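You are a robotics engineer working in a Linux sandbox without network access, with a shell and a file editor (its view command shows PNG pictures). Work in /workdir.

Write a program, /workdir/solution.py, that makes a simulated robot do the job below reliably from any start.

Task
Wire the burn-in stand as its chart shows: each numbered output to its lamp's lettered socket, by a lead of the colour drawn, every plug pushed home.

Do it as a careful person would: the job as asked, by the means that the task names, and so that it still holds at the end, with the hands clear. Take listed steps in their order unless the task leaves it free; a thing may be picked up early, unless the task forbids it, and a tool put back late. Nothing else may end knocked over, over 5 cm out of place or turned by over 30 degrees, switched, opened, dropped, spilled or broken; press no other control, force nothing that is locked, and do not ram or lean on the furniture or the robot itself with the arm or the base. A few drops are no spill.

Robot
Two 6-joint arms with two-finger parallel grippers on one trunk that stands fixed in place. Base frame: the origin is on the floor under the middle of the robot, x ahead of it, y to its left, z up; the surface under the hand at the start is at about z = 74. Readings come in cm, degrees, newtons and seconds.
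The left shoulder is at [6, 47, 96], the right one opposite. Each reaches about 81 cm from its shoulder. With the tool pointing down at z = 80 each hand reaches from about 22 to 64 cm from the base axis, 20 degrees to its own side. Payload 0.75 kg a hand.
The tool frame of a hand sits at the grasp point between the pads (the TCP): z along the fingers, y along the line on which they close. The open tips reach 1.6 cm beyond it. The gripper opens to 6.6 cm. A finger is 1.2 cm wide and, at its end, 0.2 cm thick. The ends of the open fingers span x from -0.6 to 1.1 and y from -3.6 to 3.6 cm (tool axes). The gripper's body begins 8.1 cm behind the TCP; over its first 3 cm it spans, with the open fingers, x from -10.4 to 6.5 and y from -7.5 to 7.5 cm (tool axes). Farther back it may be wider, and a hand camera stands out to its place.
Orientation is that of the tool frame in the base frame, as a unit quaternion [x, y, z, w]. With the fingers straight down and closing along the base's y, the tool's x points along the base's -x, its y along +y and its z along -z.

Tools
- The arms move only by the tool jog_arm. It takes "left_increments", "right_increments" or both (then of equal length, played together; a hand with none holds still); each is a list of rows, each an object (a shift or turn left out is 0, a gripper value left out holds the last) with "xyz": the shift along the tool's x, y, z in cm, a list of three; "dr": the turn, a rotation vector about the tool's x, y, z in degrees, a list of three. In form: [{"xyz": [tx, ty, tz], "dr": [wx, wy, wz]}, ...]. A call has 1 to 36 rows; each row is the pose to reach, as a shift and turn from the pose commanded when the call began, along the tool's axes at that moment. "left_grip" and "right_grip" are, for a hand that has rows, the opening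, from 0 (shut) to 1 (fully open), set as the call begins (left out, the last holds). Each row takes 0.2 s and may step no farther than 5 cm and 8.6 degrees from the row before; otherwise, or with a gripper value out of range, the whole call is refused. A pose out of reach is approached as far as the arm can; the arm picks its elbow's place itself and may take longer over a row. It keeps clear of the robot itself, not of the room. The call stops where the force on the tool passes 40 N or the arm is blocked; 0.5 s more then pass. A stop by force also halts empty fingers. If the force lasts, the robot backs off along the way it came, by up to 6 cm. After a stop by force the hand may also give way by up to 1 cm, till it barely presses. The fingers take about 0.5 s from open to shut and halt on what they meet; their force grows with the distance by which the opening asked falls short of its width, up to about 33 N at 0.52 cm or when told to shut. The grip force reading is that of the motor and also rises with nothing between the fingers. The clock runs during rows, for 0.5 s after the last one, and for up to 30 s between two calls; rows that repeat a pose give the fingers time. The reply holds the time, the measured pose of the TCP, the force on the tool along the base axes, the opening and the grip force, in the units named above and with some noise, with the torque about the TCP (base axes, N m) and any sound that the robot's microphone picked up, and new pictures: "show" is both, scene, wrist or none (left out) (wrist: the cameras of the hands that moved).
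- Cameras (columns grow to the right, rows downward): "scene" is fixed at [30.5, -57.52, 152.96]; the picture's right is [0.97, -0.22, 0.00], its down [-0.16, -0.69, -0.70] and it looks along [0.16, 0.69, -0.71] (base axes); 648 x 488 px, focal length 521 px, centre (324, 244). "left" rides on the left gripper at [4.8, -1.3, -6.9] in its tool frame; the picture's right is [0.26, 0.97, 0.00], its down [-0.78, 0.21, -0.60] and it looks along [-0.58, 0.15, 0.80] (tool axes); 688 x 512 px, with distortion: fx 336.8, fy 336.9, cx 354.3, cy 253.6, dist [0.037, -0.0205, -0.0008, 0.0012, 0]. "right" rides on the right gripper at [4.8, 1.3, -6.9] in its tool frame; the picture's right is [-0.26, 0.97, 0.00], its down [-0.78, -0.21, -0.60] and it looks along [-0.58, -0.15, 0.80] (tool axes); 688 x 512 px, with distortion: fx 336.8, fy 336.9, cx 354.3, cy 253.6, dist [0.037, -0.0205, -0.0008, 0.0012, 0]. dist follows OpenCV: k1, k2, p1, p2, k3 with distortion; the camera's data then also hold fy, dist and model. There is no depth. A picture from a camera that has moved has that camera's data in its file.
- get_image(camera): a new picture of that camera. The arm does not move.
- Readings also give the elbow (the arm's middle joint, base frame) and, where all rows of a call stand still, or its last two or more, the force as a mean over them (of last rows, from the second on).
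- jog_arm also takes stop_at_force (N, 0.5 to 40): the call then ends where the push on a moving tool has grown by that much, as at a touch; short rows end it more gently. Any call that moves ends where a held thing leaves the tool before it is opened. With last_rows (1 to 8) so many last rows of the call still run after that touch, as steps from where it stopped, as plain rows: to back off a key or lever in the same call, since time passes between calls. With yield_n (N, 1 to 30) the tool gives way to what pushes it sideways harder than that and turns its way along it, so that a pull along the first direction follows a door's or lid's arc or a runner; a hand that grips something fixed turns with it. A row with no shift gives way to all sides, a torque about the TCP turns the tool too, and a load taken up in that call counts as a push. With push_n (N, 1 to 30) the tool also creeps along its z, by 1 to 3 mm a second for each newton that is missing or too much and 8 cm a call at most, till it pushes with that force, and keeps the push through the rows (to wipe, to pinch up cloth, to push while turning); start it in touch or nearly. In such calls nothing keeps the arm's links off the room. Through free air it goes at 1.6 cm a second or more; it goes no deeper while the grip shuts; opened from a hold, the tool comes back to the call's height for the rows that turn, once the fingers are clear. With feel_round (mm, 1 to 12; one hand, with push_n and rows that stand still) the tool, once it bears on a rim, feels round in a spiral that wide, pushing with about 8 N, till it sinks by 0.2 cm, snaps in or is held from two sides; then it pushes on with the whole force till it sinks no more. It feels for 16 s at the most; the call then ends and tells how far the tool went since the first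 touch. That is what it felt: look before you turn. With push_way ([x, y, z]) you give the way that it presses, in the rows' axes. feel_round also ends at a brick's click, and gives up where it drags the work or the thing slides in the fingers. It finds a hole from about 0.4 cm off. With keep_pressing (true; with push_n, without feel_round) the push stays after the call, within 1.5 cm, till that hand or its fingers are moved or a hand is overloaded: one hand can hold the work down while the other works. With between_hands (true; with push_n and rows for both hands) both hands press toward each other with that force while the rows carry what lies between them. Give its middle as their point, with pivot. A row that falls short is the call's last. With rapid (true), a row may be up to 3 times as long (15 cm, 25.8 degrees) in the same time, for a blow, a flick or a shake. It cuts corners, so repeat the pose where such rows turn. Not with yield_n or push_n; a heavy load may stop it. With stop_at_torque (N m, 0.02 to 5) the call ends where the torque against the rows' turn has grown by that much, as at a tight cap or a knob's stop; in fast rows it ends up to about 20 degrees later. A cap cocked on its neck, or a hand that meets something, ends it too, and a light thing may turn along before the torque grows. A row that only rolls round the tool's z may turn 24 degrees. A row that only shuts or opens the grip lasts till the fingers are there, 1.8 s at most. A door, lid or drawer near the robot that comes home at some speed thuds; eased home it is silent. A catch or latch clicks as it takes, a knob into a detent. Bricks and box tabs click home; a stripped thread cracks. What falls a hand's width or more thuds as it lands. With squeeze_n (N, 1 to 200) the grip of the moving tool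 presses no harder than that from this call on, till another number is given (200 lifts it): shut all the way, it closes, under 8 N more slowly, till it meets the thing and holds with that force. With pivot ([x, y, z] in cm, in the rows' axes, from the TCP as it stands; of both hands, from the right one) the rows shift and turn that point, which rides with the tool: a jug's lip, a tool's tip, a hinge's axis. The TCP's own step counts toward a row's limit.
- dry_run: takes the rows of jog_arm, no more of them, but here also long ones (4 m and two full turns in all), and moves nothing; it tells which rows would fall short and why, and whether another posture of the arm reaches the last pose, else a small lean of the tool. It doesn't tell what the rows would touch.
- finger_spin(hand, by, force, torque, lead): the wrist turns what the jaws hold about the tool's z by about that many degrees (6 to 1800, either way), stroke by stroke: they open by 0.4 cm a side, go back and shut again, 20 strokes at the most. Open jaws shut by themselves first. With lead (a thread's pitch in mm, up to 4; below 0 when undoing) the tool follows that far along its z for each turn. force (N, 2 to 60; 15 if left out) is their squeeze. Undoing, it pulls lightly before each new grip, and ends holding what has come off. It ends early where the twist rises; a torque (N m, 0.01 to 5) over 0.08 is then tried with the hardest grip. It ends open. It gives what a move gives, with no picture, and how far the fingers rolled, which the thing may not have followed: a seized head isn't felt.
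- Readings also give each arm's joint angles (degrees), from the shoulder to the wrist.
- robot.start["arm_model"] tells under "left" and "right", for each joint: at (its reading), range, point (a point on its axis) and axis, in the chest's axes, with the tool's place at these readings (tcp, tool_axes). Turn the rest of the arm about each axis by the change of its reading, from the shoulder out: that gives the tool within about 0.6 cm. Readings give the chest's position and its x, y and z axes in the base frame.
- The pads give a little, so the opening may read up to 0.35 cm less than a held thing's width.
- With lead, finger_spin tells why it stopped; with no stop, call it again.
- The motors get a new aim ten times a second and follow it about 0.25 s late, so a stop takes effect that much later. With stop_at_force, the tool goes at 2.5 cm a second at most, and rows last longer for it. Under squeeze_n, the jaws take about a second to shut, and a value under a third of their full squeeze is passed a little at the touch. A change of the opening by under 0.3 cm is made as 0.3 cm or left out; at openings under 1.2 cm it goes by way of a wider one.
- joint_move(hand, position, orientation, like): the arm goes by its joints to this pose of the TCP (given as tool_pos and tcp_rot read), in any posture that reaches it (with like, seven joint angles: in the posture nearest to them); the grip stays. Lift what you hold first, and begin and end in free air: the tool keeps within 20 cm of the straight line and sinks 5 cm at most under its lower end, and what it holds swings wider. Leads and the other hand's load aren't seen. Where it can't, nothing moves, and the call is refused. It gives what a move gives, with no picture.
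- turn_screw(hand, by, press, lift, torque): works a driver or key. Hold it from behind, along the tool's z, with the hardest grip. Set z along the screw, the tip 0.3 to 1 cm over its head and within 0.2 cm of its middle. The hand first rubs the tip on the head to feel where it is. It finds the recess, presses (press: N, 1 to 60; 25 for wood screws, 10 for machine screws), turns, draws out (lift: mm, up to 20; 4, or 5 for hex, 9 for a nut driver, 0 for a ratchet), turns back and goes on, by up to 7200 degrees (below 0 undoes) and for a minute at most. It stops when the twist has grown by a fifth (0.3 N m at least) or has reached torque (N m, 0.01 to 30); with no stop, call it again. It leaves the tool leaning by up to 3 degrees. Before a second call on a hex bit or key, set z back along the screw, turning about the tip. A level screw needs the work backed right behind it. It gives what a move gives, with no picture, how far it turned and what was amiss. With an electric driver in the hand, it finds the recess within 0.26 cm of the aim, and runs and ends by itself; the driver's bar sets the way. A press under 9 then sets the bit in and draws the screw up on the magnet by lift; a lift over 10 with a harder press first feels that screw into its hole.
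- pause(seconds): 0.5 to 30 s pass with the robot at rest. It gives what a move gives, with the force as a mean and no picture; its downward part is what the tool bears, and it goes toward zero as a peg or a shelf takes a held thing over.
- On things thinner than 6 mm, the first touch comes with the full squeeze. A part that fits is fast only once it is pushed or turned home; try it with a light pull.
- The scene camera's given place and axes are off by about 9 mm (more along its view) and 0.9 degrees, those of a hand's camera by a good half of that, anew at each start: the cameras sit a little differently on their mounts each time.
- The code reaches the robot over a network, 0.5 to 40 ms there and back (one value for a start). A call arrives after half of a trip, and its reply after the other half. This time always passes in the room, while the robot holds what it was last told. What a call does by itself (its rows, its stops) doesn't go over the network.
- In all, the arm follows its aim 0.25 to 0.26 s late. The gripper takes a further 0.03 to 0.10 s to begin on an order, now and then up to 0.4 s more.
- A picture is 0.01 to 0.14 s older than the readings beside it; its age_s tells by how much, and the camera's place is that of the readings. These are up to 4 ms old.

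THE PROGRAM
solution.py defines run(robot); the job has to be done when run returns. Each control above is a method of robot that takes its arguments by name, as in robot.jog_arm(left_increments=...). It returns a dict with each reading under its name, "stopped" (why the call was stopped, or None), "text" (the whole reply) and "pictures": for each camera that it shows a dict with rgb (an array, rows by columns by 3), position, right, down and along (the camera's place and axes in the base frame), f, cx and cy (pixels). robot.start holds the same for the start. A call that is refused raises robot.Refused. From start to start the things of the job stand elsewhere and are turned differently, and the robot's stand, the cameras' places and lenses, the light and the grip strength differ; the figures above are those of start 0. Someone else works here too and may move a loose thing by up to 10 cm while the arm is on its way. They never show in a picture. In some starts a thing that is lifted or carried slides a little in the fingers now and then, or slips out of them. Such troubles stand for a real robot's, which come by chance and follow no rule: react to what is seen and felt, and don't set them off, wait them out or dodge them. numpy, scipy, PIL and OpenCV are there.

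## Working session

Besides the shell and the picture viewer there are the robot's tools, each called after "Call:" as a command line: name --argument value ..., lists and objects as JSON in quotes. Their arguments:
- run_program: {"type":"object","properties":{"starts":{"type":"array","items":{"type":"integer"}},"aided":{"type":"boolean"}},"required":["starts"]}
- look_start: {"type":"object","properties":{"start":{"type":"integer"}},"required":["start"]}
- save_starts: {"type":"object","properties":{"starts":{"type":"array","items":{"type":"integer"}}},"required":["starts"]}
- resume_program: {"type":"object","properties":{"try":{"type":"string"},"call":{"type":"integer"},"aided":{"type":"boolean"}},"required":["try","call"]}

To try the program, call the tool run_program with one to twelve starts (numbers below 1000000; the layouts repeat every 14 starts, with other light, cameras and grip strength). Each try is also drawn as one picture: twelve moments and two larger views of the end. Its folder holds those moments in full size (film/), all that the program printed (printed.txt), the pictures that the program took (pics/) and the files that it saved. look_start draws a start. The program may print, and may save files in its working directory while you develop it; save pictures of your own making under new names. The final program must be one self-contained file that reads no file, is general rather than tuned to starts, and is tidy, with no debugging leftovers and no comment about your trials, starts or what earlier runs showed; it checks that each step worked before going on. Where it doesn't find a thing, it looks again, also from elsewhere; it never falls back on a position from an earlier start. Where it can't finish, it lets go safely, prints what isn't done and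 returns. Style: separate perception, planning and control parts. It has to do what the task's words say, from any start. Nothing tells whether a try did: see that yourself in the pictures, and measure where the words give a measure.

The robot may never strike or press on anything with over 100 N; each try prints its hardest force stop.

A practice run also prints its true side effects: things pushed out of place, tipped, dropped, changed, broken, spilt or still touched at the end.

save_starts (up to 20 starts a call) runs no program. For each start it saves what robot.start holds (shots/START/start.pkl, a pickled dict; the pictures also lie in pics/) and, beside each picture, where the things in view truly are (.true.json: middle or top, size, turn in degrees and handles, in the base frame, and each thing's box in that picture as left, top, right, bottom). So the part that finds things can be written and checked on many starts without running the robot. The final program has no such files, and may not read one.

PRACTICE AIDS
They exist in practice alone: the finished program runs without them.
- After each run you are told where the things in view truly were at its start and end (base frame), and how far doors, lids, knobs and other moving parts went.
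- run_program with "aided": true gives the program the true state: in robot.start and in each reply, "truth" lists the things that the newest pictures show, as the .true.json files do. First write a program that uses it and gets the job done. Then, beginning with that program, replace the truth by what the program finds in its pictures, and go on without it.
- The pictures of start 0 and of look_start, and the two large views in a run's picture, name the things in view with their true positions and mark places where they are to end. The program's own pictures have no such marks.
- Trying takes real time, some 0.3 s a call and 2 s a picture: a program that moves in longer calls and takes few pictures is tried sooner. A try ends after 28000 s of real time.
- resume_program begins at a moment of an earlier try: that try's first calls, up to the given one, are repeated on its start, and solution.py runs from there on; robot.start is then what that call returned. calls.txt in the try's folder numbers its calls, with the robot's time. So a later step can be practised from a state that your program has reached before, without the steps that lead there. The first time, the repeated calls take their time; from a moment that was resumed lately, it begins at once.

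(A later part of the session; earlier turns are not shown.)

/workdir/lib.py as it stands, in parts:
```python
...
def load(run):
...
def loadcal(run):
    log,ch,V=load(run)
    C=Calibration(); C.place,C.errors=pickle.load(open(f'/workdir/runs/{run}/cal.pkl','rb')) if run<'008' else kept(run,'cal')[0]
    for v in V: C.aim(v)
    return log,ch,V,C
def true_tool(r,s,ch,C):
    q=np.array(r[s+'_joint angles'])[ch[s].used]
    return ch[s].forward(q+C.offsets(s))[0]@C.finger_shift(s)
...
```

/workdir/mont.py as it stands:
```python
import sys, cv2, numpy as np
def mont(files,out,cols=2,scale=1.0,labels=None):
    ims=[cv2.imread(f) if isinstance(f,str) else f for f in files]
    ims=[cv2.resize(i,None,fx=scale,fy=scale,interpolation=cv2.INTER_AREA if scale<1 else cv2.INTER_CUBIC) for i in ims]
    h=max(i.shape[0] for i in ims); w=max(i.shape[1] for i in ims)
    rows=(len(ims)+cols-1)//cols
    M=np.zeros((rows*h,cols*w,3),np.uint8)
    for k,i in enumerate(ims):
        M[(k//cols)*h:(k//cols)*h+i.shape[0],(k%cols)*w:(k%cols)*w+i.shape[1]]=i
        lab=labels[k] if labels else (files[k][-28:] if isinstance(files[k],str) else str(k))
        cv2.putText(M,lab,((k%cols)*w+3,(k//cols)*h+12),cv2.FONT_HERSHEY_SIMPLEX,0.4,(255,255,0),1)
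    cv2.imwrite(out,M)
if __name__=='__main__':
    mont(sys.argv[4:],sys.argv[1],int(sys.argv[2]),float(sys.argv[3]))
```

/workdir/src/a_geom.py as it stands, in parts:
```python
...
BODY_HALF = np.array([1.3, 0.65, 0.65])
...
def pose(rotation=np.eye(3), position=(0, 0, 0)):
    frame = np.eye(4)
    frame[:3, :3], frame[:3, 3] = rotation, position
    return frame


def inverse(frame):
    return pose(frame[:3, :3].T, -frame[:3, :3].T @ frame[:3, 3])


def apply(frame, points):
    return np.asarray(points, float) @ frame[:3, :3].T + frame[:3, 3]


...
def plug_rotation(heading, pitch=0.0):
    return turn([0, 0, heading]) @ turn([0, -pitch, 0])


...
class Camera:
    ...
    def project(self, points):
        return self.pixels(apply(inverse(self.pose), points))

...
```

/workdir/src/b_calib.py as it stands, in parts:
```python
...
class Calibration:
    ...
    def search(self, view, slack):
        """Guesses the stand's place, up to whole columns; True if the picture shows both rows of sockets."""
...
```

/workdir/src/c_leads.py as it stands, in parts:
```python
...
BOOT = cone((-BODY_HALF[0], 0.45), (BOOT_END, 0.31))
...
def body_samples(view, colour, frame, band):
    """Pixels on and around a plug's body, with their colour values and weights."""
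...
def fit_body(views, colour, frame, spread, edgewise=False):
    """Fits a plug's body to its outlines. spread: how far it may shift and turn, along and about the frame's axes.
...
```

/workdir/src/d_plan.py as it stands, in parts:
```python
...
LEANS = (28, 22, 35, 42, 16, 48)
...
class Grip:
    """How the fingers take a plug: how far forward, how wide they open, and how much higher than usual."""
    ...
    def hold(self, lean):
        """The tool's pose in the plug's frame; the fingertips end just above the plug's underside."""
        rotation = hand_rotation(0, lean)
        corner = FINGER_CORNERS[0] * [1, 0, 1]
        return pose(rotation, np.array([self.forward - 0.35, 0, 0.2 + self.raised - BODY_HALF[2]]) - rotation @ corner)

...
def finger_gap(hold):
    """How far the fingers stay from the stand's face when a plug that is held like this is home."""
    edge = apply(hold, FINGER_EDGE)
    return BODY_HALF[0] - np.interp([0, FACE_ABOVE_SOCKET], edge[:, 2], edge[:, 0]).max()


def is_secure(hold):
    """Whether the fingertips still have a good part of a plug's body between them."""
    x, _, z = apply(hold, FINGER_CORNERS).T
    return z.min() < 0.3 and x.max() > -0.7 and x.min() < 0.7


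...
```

View /workdir/tmp/m.png

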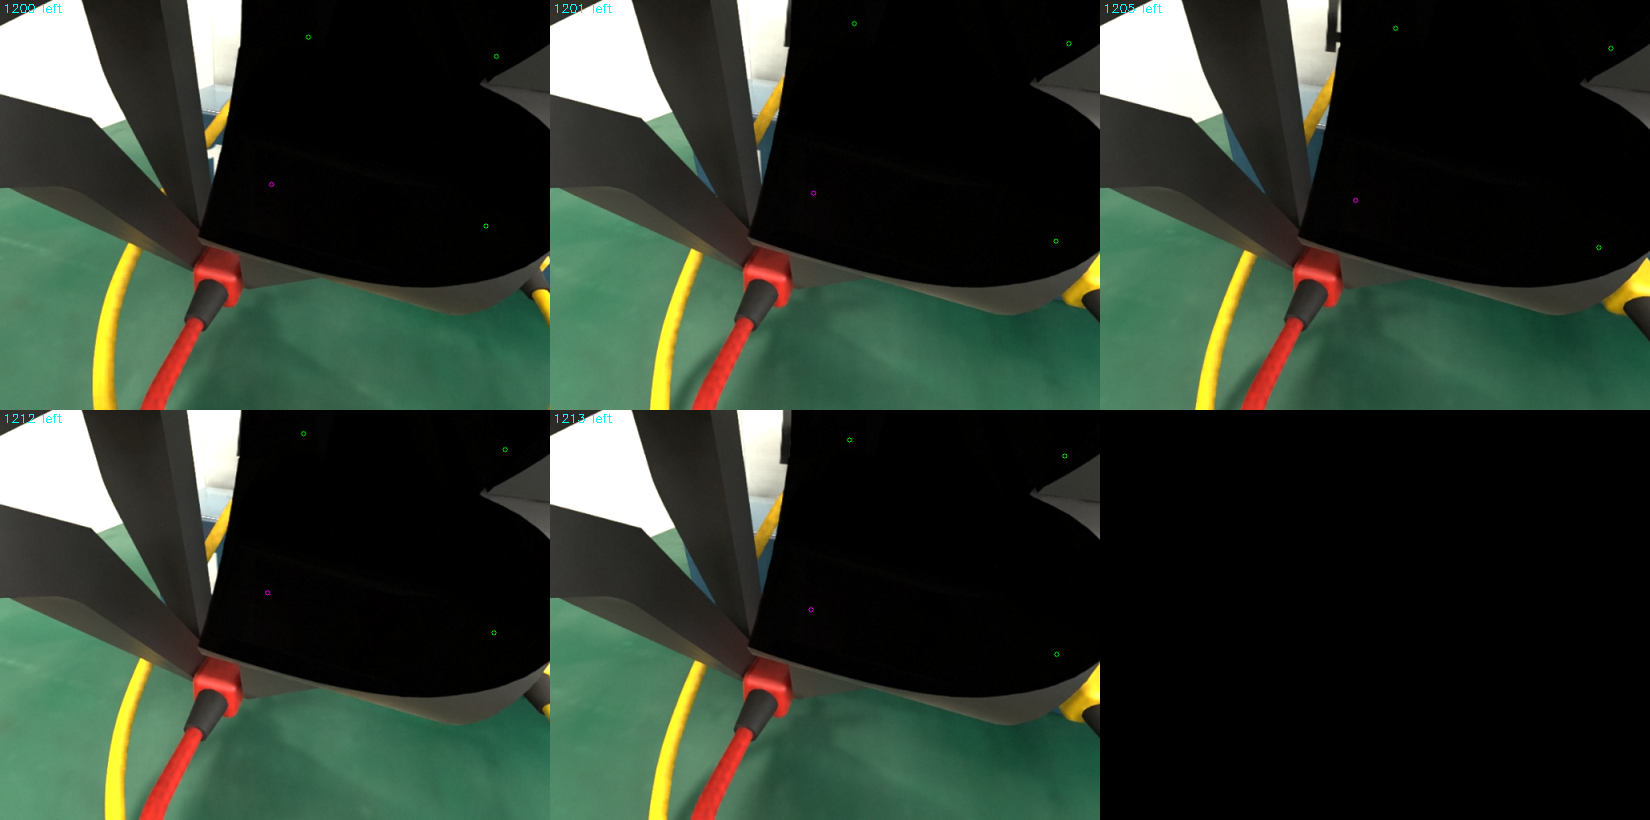

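```bash
cd /workdir; cat > an40.py <<'EOF'
from lib import *
import lib
lib.WANT=lambda i: False
log,ch,V,C=loadcal('013_start21')
T={}
for n,kw,r in log[:60]:
    for t in r.get('truth',[]):
        if 'plug' not in t['name']: T[t['name']]=t
for k,t in list(T.items())[:8]: print(k,{a:b for a,b in t.items() if a not in('name','box')})
for i in (1200,1201,1205,1212,1213):
    print([t for t in log[i][2].get('truth',[]) if t['name']=='red plug' and t['centre'][1]>35][:1], true_tool(log[i][2],'left',ch,C)[:3,3])
print('gap'); 
for f in (0.3,0,-0.45,-0.7): print(f,[(l,round(finger_gap(Grip(f).hold(l)),2),is_secure(Grip(f).hold(l))) for l in sorted(LEANS)])
EOF
python3 an40.py | cut -c1-330
cat > an41.py <<'EOF'
import glob,re,sys,numpy as np
np.set_printoptions(precision=2,suppress=True,linewidth=190)
num=lambda s:[float(x) for x in re.findall(r'-?\d+\.?\d*(?:e-?\d+)?',s)]
for run in sorted(glob.glob('runs/01[23]_*')):
    L=open(f'{run}/notes.txt').read().replace('array','').split('\n'); R={'left':[],'right':[]}; M=[]
    for i,l in enumerate(L):
        m=re.search(r'-> \((\d), (\d)\) (\w+) hold \[(.*?)\] roll (\S+)',l)
        if not l.startswith('MOVE') or not m: continue
        near=None;P=[]
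        for t in L[i+1:]+['survey']:
            if t.startswith((' near','survey')) and near and P:
                if P[-1][1]>-0.8:
                    inside=[p for p in P if p[1]>-0.8][0]; R[m.group(3)].append(near[1:3]+inside[2:4]+[inside[0]])
                else: M.append((m.group(3)[0],np.array(near[1:3]),np.array(P[0][1:4])))
                P=[]
            if t.startswith('survey'): break
            if t.startswith((' near',' nudged')): near=num(t)[:3]
            elif t.startswith(' push') and not t.startswith(' push on'): P.append(num(t))
    print(run[5:],*[f"{s[0]} n{len(r)} inside {np.mean(r,0)[2:4]} sd {np.std(r,0)[2:4]} first-try {np.mean(np.array(r)[:,4]==2):.1f} |" for s,r in R.items() if r],'miss',len(M),M[:2] if '21' not in run else '')
EOF
python3 an41.py | cut -c1-250
```

```text
red lead {'centre': [31.5, 5.1, 74.3], 'corners': [[25.5, 4.2, 74.2], [38.3, 1.8, 74.6], [38.9, 6.3, 74.6], [26.1, 7.5, 74.2]], 'top_z': 74.7}
yellow lead {'centre': [34.0, 16.0, 74.3], 'corners': [[28.2, 15.9, 74.2], [39.9, 11.4, 74.6], [41.5, 15.8, 74.6], [29.2, 19.4, 74.2]], 'top_z': 74.7}
[{'name': 'red plug', 'centre': [45.4, 37.9, 76.8], 'size': [1.3, 1.3, 4.6], 'yaw': 90.0, 'tilt': 88, 'foot_top_z': [76.1, 77.6]}] [45.8  37.62 78.05]
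[{'name': 'red plug', 'centre': [46.8, 37.9, 76.6], 'size': [1.3, 1.3, 4.6], 'yaw': 90.0, 'tilt': 86, 'foot_top_z': [75.8, 77.4]}] [47.32 37.56 77.89]
[{'name': 'red plug', 'centre': [47.1, 37.7, 76.8], 'size': [1.3, 1.3, 4.6], 'yaw': 89.0, 'tilt': 86, 'foot_top_z': [76.0, 77.6]}] [47.62 37.31 78.09]
[{'name': 'red plug', 'centre': [45.9, 37.8, 76.6], 'size': [1.3, 1.3, 4.6], 'yaw': 89.0, 'tilt': 86, 'foot_top_z': [75.8, 77.4]}] [46.39 37.53 77.83]
[{'name': 'red plug', 'centre': [47.0, 37.9, 76.8], 'size': [1.3, 1.3, 4.6], 'yaw': 89.0, 'tilt': 86, 'foot_top_z': [76.0, 77.6]}] [47.45 37.53 78.02]
gap
0.3 [(16, np.float64(-0.23), np.True_), (22, np.float64(0.17), np.True_), (28, np.float64(0.42), np.True_), (35, np.float64(0.49), np.True_), (42, np.float64(0.57), np.True_), (48, np.float64(0.65), np.True_)]
0 [(16, np.float64(0.07), np.True_), (22, np.float64(0.47), np.True_), (28, np.float64(0.72), np.True_), (35, np.float64(0.79), np.True_), (42, np.float64(0.87), np.True_), (48, np.float64(0.95), np.True_)]
-0.45 [(16, np.float64(0.52), np.True_), (22, np.float64(0.92), np.True_), (28, np.float64(1.17), np.True_), (35, np.float64(1.24), np.True_), (42, np.float64(1.32), np.True_), (48, np.float64(1.4), np.True_)]
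-0.7 [(16, np.float64(0.77), np.True_), (22, np.float64(1.17), np.True_), (28, np.float64(1.42), np.True_), (35, np.float64(1.49), np.True_), (42, np.float64(1.57), np.True_), (48, np.float64(1.65), np.True_)]
012_start10 l n8 inside [0.04 0.  ] sd [0.04 0.07] first-try 0.8 | r n8 inside [-0.1  -0.03] sd [0.11 0.07] first-try 1.0 | miss 0 []
012_start11 l n5 inside [ 0.09 -0.04] sd [0.08 0.05] first-try 0.8 | r n11 inside [-0.07  0.04] sd [0.11 0.12] first-try 1.0 | miss 0 []
012_start12 l n7 inside [0.12 0.05] sd [0.05 0.06] first-try 0.9 | r n7 inside [-0.14  0.08] sd [0.15 0.05] first-try 1.0 | miss 0 []
012_start13 l n16 inside [0.21 0.12] sd [0.08 0.07] first-try 1.0 | r n9 inside [-0.15  0.01] sd [0.09 0.06] first-try 0.9 | miss 0 []
012_start2 l n12 inside [ 0.01 -0.  ] sd [0.16 0.07] first-try 0.8 | r n5 inside [-0.03 -0.02] sd [0.09 0.05] first-try 0.8 | miss 0 []
012_start3 l n10 inside [ 0.04 -0.04] sd [0.07 0.04] first-try 0.5 | r n7 inside [-0.14 -0.02] sd [0.06 0.05] first-try 1.0 | miss 0 []
012_start4 l n10 inside [ 0.1  -0.01] sd [0.08 0.06] first-try 0.8 | r n6 inside [-0.14  0.04] sd [0.1  0.06] first-try 1.0 | miss 0 []
012_start7 l n12 inside [0.13 0.07] sd [0.12 0.13] first-try 1.0 | r n7 inside [-0.06 -0.02] sd [0.08 0.07] first-try 0.9 | miss 0 []
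012_start8 l n6 inside [ 0.07 -0.02] sd [0.17 0.05] first-try 0.7 | r n12 inside [-0.1   0.03] sd [0.07 0.06] first-try 0.8 | miss 1 [('l', array([0.11, 0.02]), array([-1.02,  0.11, -0.13]))]
012_start9 l n7 inside [ 0.05 -0.02] sd [0.09 0.08] first-try 0.9 | r n7 inside [-0.08  0.03] sd [0.05 0.08] first-try 1.0 | miss 0 []
013_start15 l n12 inside [-0.01  0.01] sd [0.13 0.07] first-try 0.7 | r n5 inside [-0.17 -0.02] sd [0.05 0.07] first-try 0.6 | miss 0 []
013_start17 l n10 inside [0.09 0.01] sd [0.04 0.05] first-try 0.9 | r n7 inside [-0.14  0.05] sd [0.08 0.12] first-try 1.0 | miss 0 []
013_start19 l n10 inside [ 0.02 -0.02] sd [0.14 0.06] first-try 0.6 | r n6 inside [-0.18 -0.01] sd [0.07 0.07] first-try 1.0 | miss 0 []
013_start20 l n6 inside [0.09 0.02] sd [0.11 0.06] first-try 1.0 | r n11 inside [-0.1   0.02] sd [0.1  0.08] first-try 0.8 | miss 0 []
013_start21 l n7 inside [-0.04  0.14] sd [0.04 0.08] first-try 0.1 | r n7 inside [-0.06 -0.01] sd [0.06 0.07] first-try 0.7 | miss 21 
013_start23 l n8 inside [0.11 0.06] sd [0.08 0.09] first-try 1.0 | r n8 inside [-0.07 -0.04] sd [0.03 0.05] first-try 0.9 | miss 0 []
013_start25 l n6 inside [ 0.16 -0.  ] sd [0.07 0.07] first-try 1.0 | r n10 inside [-0.03 -0.02] sd [0.06 0.08] first-try 0.4 | miss 0 []
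013_start26 l n7 inside [ 0.04 -0.02] sd [0.06 0.05] first-try 0.7 | r n9 inside [-0.14 -0.03] sd [0.08 0.06] first-try 0.9 | miss 0 []
013_start27 l n8 inside [0.17 0.03] sd [0.12 0.05] first-try 1.0 | r n9 inside [-0.06 -0.01] sd [0.1  0.07] first-try 0.6 | miss 0 []
013_start28 l n9 inside [-0.11 -0.03] sd [0.07 0.04] first-try 0.1 | r n7 inside [-0.02 -0.  ] sd [0.13 0.06] first-try 0.4 | miss 0 []
```

```bash
cd /workdir; cat > an42.py <<'EOF'
from lib import *
import lib,sys
jobs=eval(sys.argv[1]); ims=[]; names=[]
def outline(im,v,F,col,o,s):
    for shape,grow in ((np.array(list(itertools.product((-1,1),repeat=3)))*(BODY_HALF-0.08),0),(BOOT,0)):
        p=(v.project(apply(F,shape))-o+0.5)*s
        cv2.polylines(im,[cv2.convexHull(p.astype(np.float32)).astype(int)],True,col,1)
for run,calls in jobs:
    lib.WANT=lambda i: i in calls
    log,ch,V,C=loadcal(run)
    for v in V:
        T=true_tool(v.reply,v.side,ch,C)
        t=min([t for t in v.reply['truth'] if 'plug' in t['name']],key=lambda t:np.linalg.norm(t['centre']-T[:3,3]))
        colour=int('yellow' in t['name'])
        F0=pose(plug_rotation(t['yaw']-90),t['centre']); F0=F0@pose(position=[0,0,0])
        F,m,a=fit_body([v],colour,F0,[0.3,0.1,0.3,1,10,1])
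        print(run,v.call,t['centre'],t['tilt'],'fit',F[:3,3],'pitch %.1f'%np.degrees(np.arcsin(F[2,0])),round(m,2),'cam in plug',apply(inverse(F),v.pose[:3,3]))
        c=v.project(F[:3,3]).astype(int); o=c-75; s=3
        crop=lambda a:cv2.resize(a[o[1]:o[1]+150,o[0]:o[0]+150],None,fx=s,fy=s,interpolation=cv2.INTER_NEAREST)
        im=np.clip(crop(v.rgb[...,::-1])*1.6,0,255).astype(np.uint8)
        outline(im,v,F0,(0,255,0),o,s); outline(im,v,F,(255,255,0),o,s)
        w=np.zeros(v.rgb.shape,np.uint8); _,px,val,wt=body_samples(v,colour,F,0.3)
        for p,a,b in zip(px.astype(int),val,wt/wt.max()): cv2.circle(w,tuple(p),1,(int(255*b*(1-a)),0,int(255*a*b)),-1)
        w=crop(w); outline(w,v,F,(255,255,0),o,s)
        ims+=[im[::-1,::-1].copy(),w[::-1,::-1].copy()]; names+=[f'{run} {v.call}','']
mont(ims,'tmp/m.png',4,1,names)
EOF
grep -n "^MOVE" runs/013_start23/notes.txt | grep left | head -2 | cut -c1-200; python3 - <<'EOF'
import pickle
log=pickle.load(open('/workdir/runs/013_start23/log.pkl','rb'))
print([(i,r['left_width']) for i,(n,k,r) in enumerate(log[:330]) if 'left' in r.get('pictures',{}) and r['left_width']<1.4])
EOF
```

```text
6:MOVE (1, 0, 1) y [34.25 24.89 74.75] -24 -> (0, 1) left hold [  0. -28.   0.] roll 0 grip 0 cost 0.5 down [0. 0.] call 38
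26:MOVE (1, 0, 1) y [36.97 28.77 74.78] 26 -> (1, 0) left hold [  0. -28.   0.] roll 0 grip 0 cost 0.0 down [0. 0.] call 75
[(47, 1.18), (48, 1.18), (85, 1.18), (86, 1.18), (284, 1.18), (285, 1.18), (289, 1.18), (329, 1.18)]
```

```bash
cd /workdir; python3 an42.py "(('013_start21',(1201,1213)),('013_start23',(48,86)))"
```

```text
013_start21 1201 [46.8, 37.9, 76.6] 86 fit [47.33 37.6  76.81] pitch -0.8 0.93 cam in plug [-5.67 -2.08  6.05]
013_start21 1213 [47.0, 37.9, 76.8] 86 fit [47.57 37.61 76.95] pitch -0.8 0.92 cam in plug [-5.71 -2.25  6.01]
013_start23 48 [41.4, 23.7, 77.1] 88 fit [41.46 23.46 77.16] pitch 3.5 0.96 cam in plug [8.76 1.77 5.33]
013_start23 86 [47.0, 32.9, 82.6] 88 fit [46.83 32.65 82.45] pitch -14.1 0.89 cam in plug [6.53 1.8  8.03]
```

View /workdir/tmp/m.png

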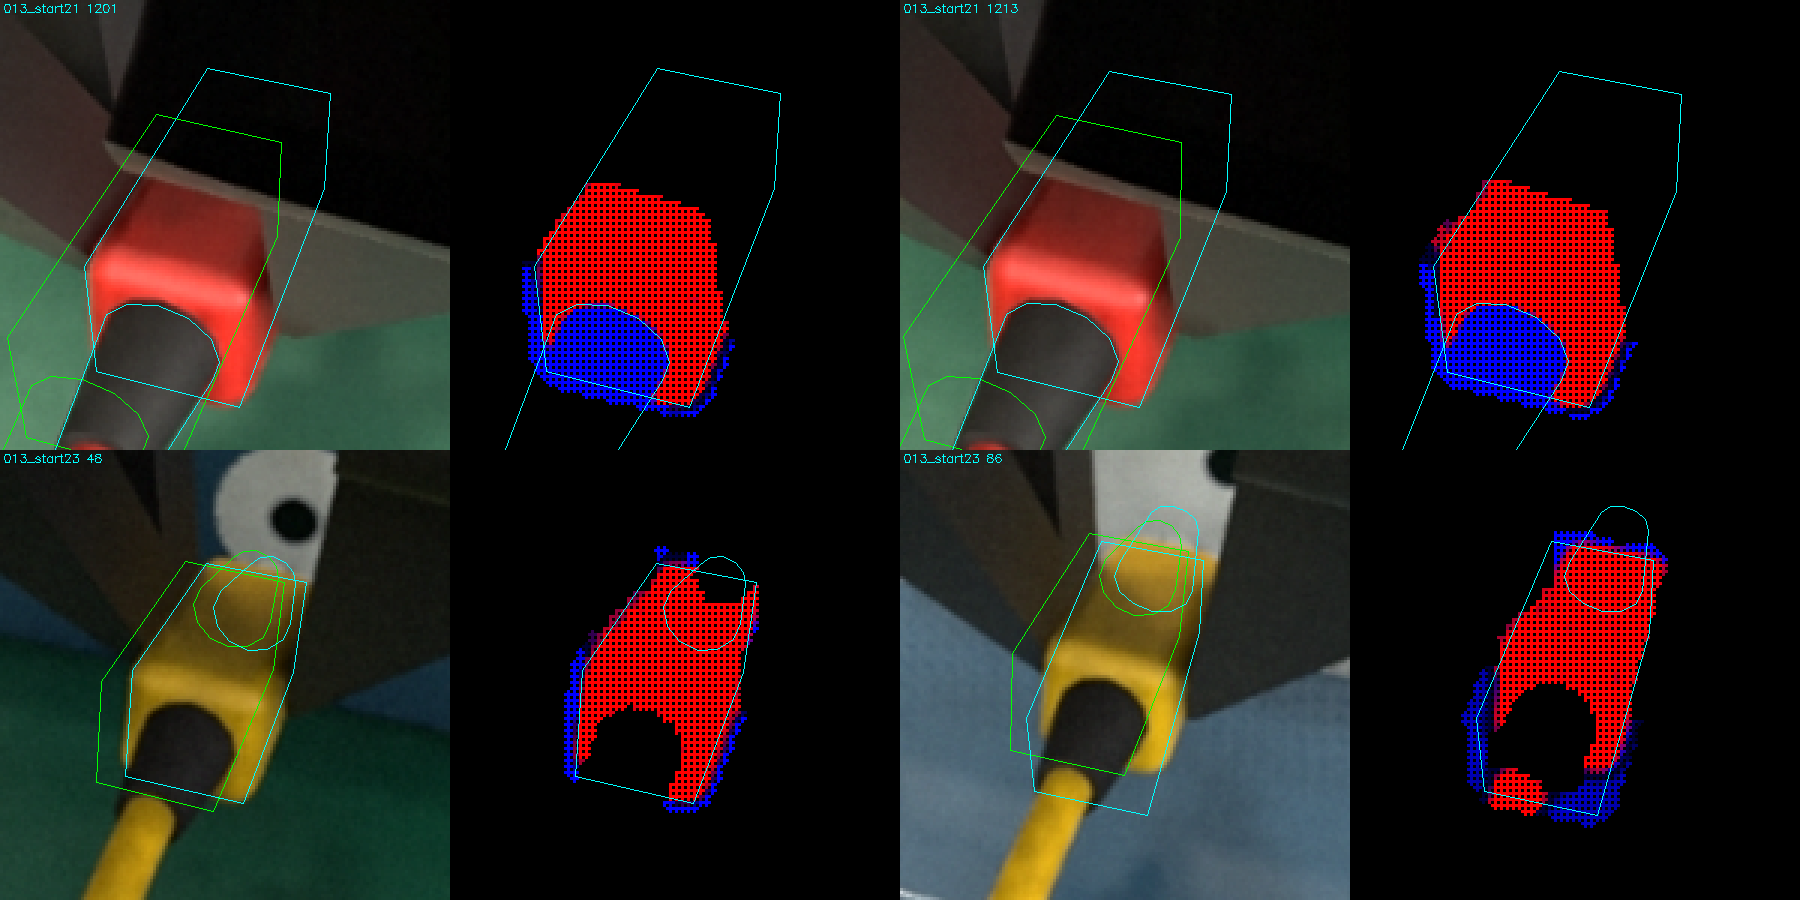

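```bash
cd /workdir; grep -h "^ cord" runs/01[123]_*/notes.txt | awk '{print $2}' | sort -n | uniq -c | tr '\n' ';'; echo; cat an24.py; cat an35.py; cat edit.py; cat build.py
```

```text
      2 0.0;      1 0.16;      2 0.17;      3 0.18;      4 0.19;     11 0.2;     10 0.21;      8 0.22;      8 0.23;      9 0.24;      7 0.25;      7 0.26;      3 0.27;      2 0.28;     10 0.29;      4 0.3;      1 0.31;      2 0.32;      1 0.33;      2 0.34;     14 0.35;      8 0.36;      5 0.37;      1 0.38;      1 0.4;
exec(open('an14.py').read().split("if __name__")[0])
ims=[]
_note=note
def note(*a):
    if a[0]!='survey': _note(*a)
for run,calls in eval(sys.argv[1]):
    WANT=lambda i:any(c-36<i<c for c in calls)
    J,V=mkjob(run)
    for rec in kept(run,'survey'):
        if rec[0] in calls:
            W,pl,ok,a,b=replay(J,V,rec); print(run,rec[0],ok,round(a,1),round(b,1)); ims.append(draw(J,W,pl))
            for v in W: v.__dict__.pop('maps',0)
mont(ims,'tmp/m.png',2,1.0)
# regression: the survey's result now against that of the run
exec(open('an14.py').read().split("if __name__")[0])
def note(*a): pass
rng=np.random.default_rng(int(sys.argv[2]))
for run in sorted(glob.glob(f'runs/{sys.argv[1]}_*'))[int(sys.argv[2])::2]:
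    run=run.split('/')[-1]; R=kept(run,'survey')
    hard=[r for r in R if r[1]>14]; R=[hard[i] for i in rng.permutation(len(hard))[:3]]+[R[i] for i in rng.permutation(len(R))[:1]]
    WANT=lambda i:any(r[0]-36<i<r[0] for r in R)
    J,V=mkjob(run)
    for call,n,plugs in R:
        W=[v for v in V if v.call<call][-n:]
        J.snapped={p[3]:next(l for l in J.chart if p[3] in line_sockets(l)) for p in plugs if p[3]}; k=len(J.snapped)
        ok=J.read_table(W,{k:0.0 for k in J.snapped})
        f=lambda P:' '.join(f"{'ry'[c]}{F[1,3]:.0f}{'s'*(s is not None)}{'V'*int(q==0)}?{d:.0f}" for c,F,q,s,d in sorted(P,key=lambda p:-p[1][1,3]) if d>SURE)
        old=[(p[0],p[1],p[2],p[3],p[5]) for p in plugs]; new=[(p.colour,p.frame,p.quality,p.socket,p.doubt) for p in J.plugs]
        print(run[9:],call,n,len(old),len(new),'MISW'*(k!=len(J.snapped)),'|',f(old),'|',f(new),flush=True)
        for v in W: v.__dict__.pop('maps',0)
def sub(p,pairs):
    s=open(p).read()
    for a,b in pairs:
        if isinstance(a,tuple): a=s[s.index(a[0]):s.index(a[1])]
        assert s.count(a)==1,(p,a[:60],s.count(a))
        s=s.replace(a,b)
    open(p,'w').write(s)
import sys,glob,re
src=''.join(open(f).read() for f in sorted(glob.glob('/workdir/src/[a-z]_*.py')))
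if 'final' in sys.argv:
    src=''.join(l for l in src.splitlines(True) if not l.rstrip().endswith('# dev'))
else: src+=open('/workdir/src/dev.py').read()
compile(src,'solution.py','exec')
open('/workdir/solution.py','w').write(src); print(len(src.splitlines()),'lines')
```

```bash
cd /workdir; python3 short.py 013_start17 | cut -c1-190 | grep -v "^ *$" | head -120
```

```text
   calibrated [50.27 6.68 76.88 0.33] 0.59 [8, 13, 16, 17, 13, 15, 14, 13] 020 101 211 350 431 540 670 761
38 L10 y(36,28,0.1) h-26 (0, 1) l l16 r0 g2 c2.3 | 14 0 of 0 r42 r38 y32 y28 r23 r19c y14c y9 r5 r1 y-6 y-10 y-16 y-21 r-27c r-30
74 L10 y(41,34,0.0) h30 (1, 0) l l28 r0 g0 c0.0 | 14 1 of 1 r42 r38 y34 r23 r19c y14c y9 r5 r1 y-6 y-10 y-16 y-21 r-27c r-30
129 L54 r(36,1,-0.1) h9 (0, 5) r l28 r0 g0 c0.0 | 14 2 of 2 r42 r38 r23 r19c y14c y9 r5 r1 y-6 y-10 y-16 y-21 r-27c r-30
166 L54 r(35,4,0.0) h102 (1, 4) r l35 r12 g0 c1.2 | 14 3 of 3 r42 r38 r23 r19c y14c y9 r4 y-6c y-10c y-16 y-21 r-27c r-30
218 L43 y(39,-6,-0.0) h0 (1, 3) l l35 r0 g0 c0.4 | 28 4 of 4 r42 r38 r23 r19c y14c y9 y-6 y-10 y-16 y-21 r-27c r-31 [((0, 5), 34), ((1, 4), 34)]
255 L43 y(39,-9,0.0) h-101 (0, 4) l l28 r0 g0 c0.2 | 14 5 of 5 r42 r38 r23 r19c y14c y9 y-9 y-16 y-21 r-27c r-31
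308 L76 y(39,-21,0.2) h-17 (0, 7) r l28 r0 g6 c1.2 | 28 6 of 6 r42 r38 r23 r19c y14c y9T y-16 y-21 r-27c r-31 [((0, 5), 38), ((1, 4), 38)]
346 L76 y(41,-16,-0.0) h40 (1, 6) r l22 r0 g0 c1.3 | 14 7 of 7 r42 r38 r23 r19c y14c y9T y-16 r-27c r-30c
398 L67 r(44,-27,-0.0) h-35 TOW 39,-23>31,-23 h-40 r l8 r0 gcord c5.0 | 28 8 of 8 r42 r38 r23 r19c y14c y9T r-27 r-31 [((0, 5), 38), ((1, 4), 38)]
439 L67 r(37,-26,-0.1) h-31 (0, 6) r l28 r0 g0 c0.0 | 28 8 of 8 r42 r38 r23 r19c y14c y9T r-26 r-30 [((0, 5), 37), ((1, 4), 37)]
490 L67 r(40,-29,-0.1) h-48 (1, 7) r l28 r0 g0 c0.0 | 28 9 of 9 r42 r38 r23 r19c y14c y9T r-29 [((0, 5), 23), ((1, 4), 23)]
542 L35 r(42,19,-0.0) h28 REL 39,-7 h-30 l l28 r0 g0 c3.0 | 28 10 of 10 r42 r38 r23 r19c y14c y9T [((0, 5), 37), ((1, 4), 37)]
585 L02 r(35,38,0.1) h-16 REL 42,20 h0 l l-0 r0 g0 c4.1 | 28 10 of 10 r42 r38 r14 y7T y5c r-7c [((0, 5), 37), ((1, 4), 37)]
627 L02 r(37,40,0.1) h68 (0, 0) l l22 r0 g3 c1.9 | 28 10 of 10 r40 r20 r14 y7T y5c r-7c [((0, 5), 38), ((1, 4), 38)]
686 L02 r(43,21,0.0) h-50 (1, 2) l l22 r0 g0 c0.7 | 28 11 of 11 r21 r14 y7T y5c r-7c
741 L35 r(34,14,0.1) h60 (0, 3) l l28 r0 g0 c0.0 | 28 12 of 12 r14 y7T y5c r-7c
792 L35 r(40,-7,0.1) h-65 (1, 5) r l28 r0 g0 c0.5 | 28 13 of 13 y7T y5c r-7c [((0, 5), 38), ((1, 4), 38)]
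   MISWIRED (1, 5) (0, 5)
844 L21 y(43,6,2.3) h67 TOW 34,-7>28,-18 h30 r l8 r0 gcord c10.9 | 28 14 of 13 y6V?28 y4?28
   MISWIRED (0, 3) (1, 4)
885 L35 r(55,-7,8.1) h-1 (1, 5) r l28 r0 g0 c0.0 | 28 12 of 12 r11 y-4V?29 y-5?29 r-7 [((0, 5), 37), ((1, 4), 37)]
933 L35 r(49,11,2.3) h1 (0, 3) l l28 r0 g0 c4.0 | 28 13 of 13 r11 y-4V?28 y-5?28 [((0, 5), 38), ((1, 4), 38)] [('proud', (1, 4), (0.15))]
982 L21 y(36,-5,0.1) h62 TOW 32,-12>28,-18 h55 r l8 r0 gcord c7.5 | 28 14 of 14 y-5?28 y-5V?28 [((0, 5), 37), ((1, 4), 37)] [('proud', (1, 3), (0.23))]
1024 L21 y(32,-8,-0.3) h67 TOW 29,-16>29,-20 h-129 r Fl0 r0 gcord c21.0 | 28 14 of 14 y-8V?28 y-9?28 [((0, 5), 36), ((1, 4), 36)]
   MISWIRED (0, 3) (1, 4)
1065 L21 y(33,-11,-0.1) h52 TOW 27,-20>30,-25 h49 r l8 r0 gcord c11.4 | 28 14 of 13 y-10 y-11 [('proud', (1, 5), (0.27))]
1106 L35 r(49,11,2.3) h0 (0, 3) l l28 r0 g0 c4.0 | 28 13 of 13 r11 y-12 y-15 [((0, 5), 36), ((1, 4), 36)] [('proud', (1, 5), (0.22))]
   MISWIRED (0, 3) (1, 4)
1155 L21 y(32,-12,-0.1) h68 TOW 30,-17>28,-20 h63 r l8 r0 gcord c11.0 | 28 14 of 13 y-12 y-15 [('proud', (1, 3), (0.42)), ('proud', (1, 5), (0.3))]
   MISWIRED (1, 5) (0, 5)
1197 L21 y(34,-15,-0.1) h60 TOW 32,-20>28,-18 h63 r l8 r0 gcord c12.5 | 28 13 of 12 r11c y-15 y-16 [('proud', (1, 3), (0.34))]
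   MISWIRED (1, 4) None
1238 L35 r(55,-7,8.1) h0 (1, 5) r l28 r0 g0 c0.0 | 28 11 of 11 r11 r4V?33 r2?inf r-7 y-14 y-14 [((0, 5), 33)] [('proud', (1, 3), (0.19))]
1286 L21 y(32,-14,-0.1) h53 TOW 28,-20>28,-26 h69 r Fl0 r0 gcord c14.0 | 28 12 of 12 r11 r2 y-14 y-14 [((0, 5), 36), ((1, 5), 36)] [('proud', (1, 3), (0.21))]
1327 L21 y(28,-17,-0.1) h67 TOW 26,-29>33,-41 h-120 r l8 r0 gcord c15.5 | 28 12 of 12 r11 r2 y-17 y-19 [((0, 5), 36), ((1, 5), 36)] [('proud', (1, 3), (0.22))]
1368 L54 r(55,2,8.1) h2 (1, 4) l l28 r-12 g0 c0.6 | 28 12 of 12 r11 r2?35 y-27 y-30 [((0, 5), 35)] [('proud', (1, 3), (0.31))]
1417 L35 r(49,11,2.3) h0 (0, 3) l l28 r0 g0 c4.0 | 28 13 of 13 r11 y-27 y-30 [((0, 5), 38), ((1, 4), 38)] [('proud', (1, 3), (0.43))]
1465 L21 y(29,-27,-0.0) h92 REL 33,12 h30 r l28 r0 g0 c11.1 | 28 14 of 14 y-27 y-30 [((0, 5), 38), ((1, 4), 38)] [('proud', (1, 3), (0.39))]
   STOPPED 1476 stopped in row 8 (right hand): the force on the tool changed by as much as was asked; the commanded pose now lies on 
   SETBACK the arm was stopped on its way 1481
1512 L21 y(31,-26,-0.1) h-28 REL 36,13 h30 r l38 r0 g0 c12.9 | 28 14 of 14 y-15?32 y-26?32 [((0, 5), 37), ((1, 4), 37)]
1555 L21 y(36,12,0.0) h36 (1, 1) l l28 r0 g0 c9.0 | 28 14 of 14 y12 y-11 [((0, 5), 35), ((1, 4), 35)] [('proud', (1, 3), (0.29))]
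1608 L21 y(37,12,0.1) h-113 (0, 2) l l28 r0 g3 c0.6 | 28 15 of 15 y12 [((0, 5), 36), ((1, 4), 36)] [('proud', (1, 3), (0.3))]
1661 L43 y(55,11,8.1) h0 (1, 3) l l28 r0 g0 c0.0 | 28 16 of 16 [((0, 5), 35), ((1, 4), 35)] [('proud', (1, 3), (0.29))]
S 1709 28 16 of 16 [((0, 5), 36), ((1, 4), 36)]
```

```bash
cd /workdir; cat seq.py | head -20; python3 seq.py 3 013_start17 790 1470 -38 22 2>&1 | tail -3
```

```text
exec(open('lib.py').read())
import re
def seq(run,lo,hi,y0,y1,s=8,x0=15,x1=55):
    log,ch,V,C=loadcal(run); ims=[]
    L=open(f'runs/{run}/notes.txt').read().split('\n')
    M={int(l.split()[-1]):l for l in L if l.startswith('MOVE')}
    recs=kept(run,'survey')
    for k,(call,n,plugs) in enumerate(recs):
        if not lo<=call<=hi or (call not in M and k<len(recs)-1): continue
        S=[v for v in V if v.call<call][-n:][:14]
        im,px,G=topdown(S,75,x0=x0,x1=x1,y0=y0,y1=y1,s=s)
        for v in S: v.__dict__.pop('maps',0)
        for c,F,q,sock,cord,doubt in plugs:
            cv2.arrowedLine(im,px(F[:3,3]),px(apply(F,[3,0,0])),(255,255,255) if cord is not None else (255,0,255),1)
            if cord is not None: cv2.polylines(im,[np.array([px(p) for p in cord])],False,(255,128,0),1)
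        if call in M:
            l=M[call]; a,b=l.split('->'); P=[float(x) for x in re.findall(r'-?\d+\.\d*',a)][:3]
            if 'T' in b[:4]:
                n=[float(x) for x in re.findall(r'-?\d+\.\d*',b)]; P,Q=n[:3],n[3:6]
            else: Q=apply(C.stand,socket_point(*eval(b[:7])))
```

View /workdir/tmp/m.png

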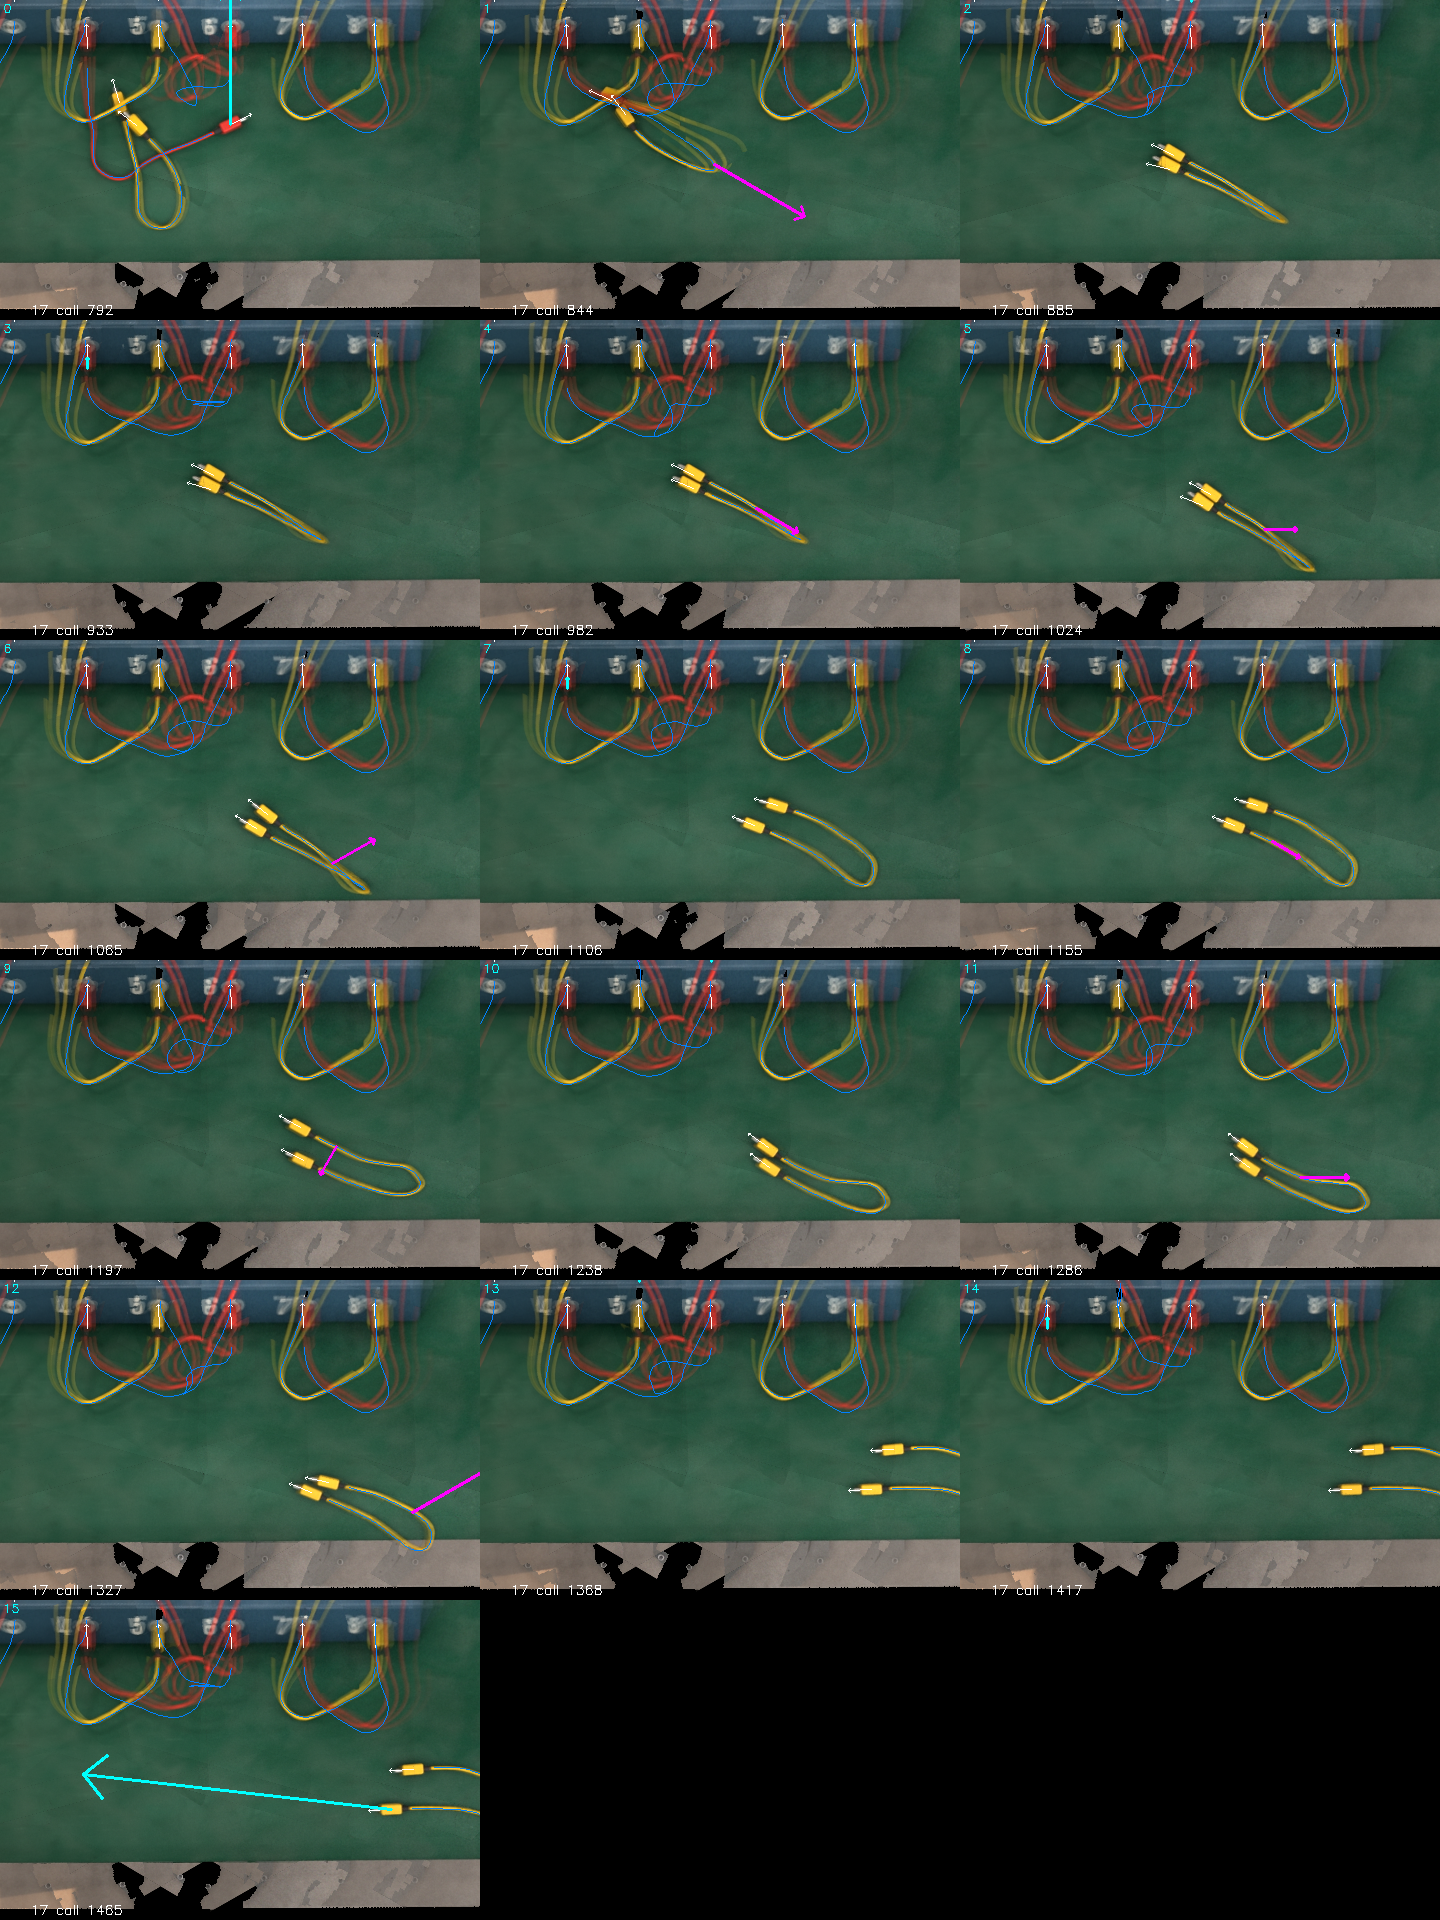

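```bash
cd /workdir; cat an14.py; grep -n -B8 "^MOVE.*call 1155" runs/013_start17/notes.txt | grep option | cut -c1-200;  grep -n -B8 "^MOVE.*call 1197" runs/013_start17/notes.txt | grep option | cut -c1-200
```

```text
exec(open('lib.py').read())
def mkjob(run):
    log,ch,V,C=loadcal(run)
    class Rb: start=log[0][2]
    Rb.log=log
    J=Job(Rb); J.calibration.place,J.calibration.errors=C.place,C.errors
    J.chart=[(0, 2, 0), (1, 0, 1), (2, 1, 1), (3, 5, 0), (4, 3, 1), (5, 4, 0), (6, 7, 0), (7, 6, 1)]
    return J,V
def replay(J,V,rec):
    call,n,plugs=rec; W=[v for v in V if v.call<call][-n:]
    J.snapped={p[3]:next(l for l in J.chart if p[3] in line_sockets(l)) for p in plugs if p[3]}
    t=time.time(); ok=J.read_table(W,{k:0.0 for k in J.snapped}); t1=time.time(); pl=J.plan(); 
    return W,pl,ok,t1-t,time.time()-t1
def draw(J,W,pl,y0=-55,y1=55,s=7):
    im,px,G=topdown(W,75,x0=17,x1=58,y0=y0,y1=y1,s=s)
    for p in J.plugs:
        cv2.arrowedLine(im,px(p.centre),px(apply(p.frame,[3,0,0])),(255,0,255) if p.cord is None else (0,0,0) if p.trapped else (255,255,255),1)
        if p.cord is not None: cv2.polylines(im,[np.array([px(q) for q in p.cord])],False,(255,128,0),1)
    if pl:
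        m=pl[0]; cv2.arrowedLine(im,px(m.frame[:3,3]),px(m.way[-1][:3,3]),(255,255,0),2)
        cv2.putText(im,f'{type(m).__name__} {m.socket} {m.arm.side} roll {m.roll} cost {m.cost:.1f}',(10,im.shape[0]-6),0,0.5,(255,255,255))
    return im
if __name__=='__main__':
  ims=[]
  for run,calls in (('010_start0',(38,521)),('010_start3',(38,422,503,674)),('010_start6',(38,463)),('010_start2',(38,116,324,646))):
    J,V=mkjob(run)
    for rec in kept(run,'survey'):
        if rec[0] in calls:
            W,pl,ok,a,b=replay(J,V,rec); print(run,rec[0],ok,round(a,1),round(b,1)); ims.append(draw(J,W,pl))
  mont(ims,'tmp/m.png',2,1.0)
460- option (2, 1, 1) [ 31.9  -12.24  74.53] 68 (1, 1) cost 5.3 ('Tow', None, np.float64(11.0))
472- option (2, 1, 1) [ 34.12 -15.49  74.53] 60 (1, 1) cost 6.3 ('Tow', None, np.float64(12.5))
473- option (2, 1, 1) [ 30.   -15.84  74.5 ] 63 (0, 2) cost 17.3 ('Transfer', None, np.float64(8.9))
```

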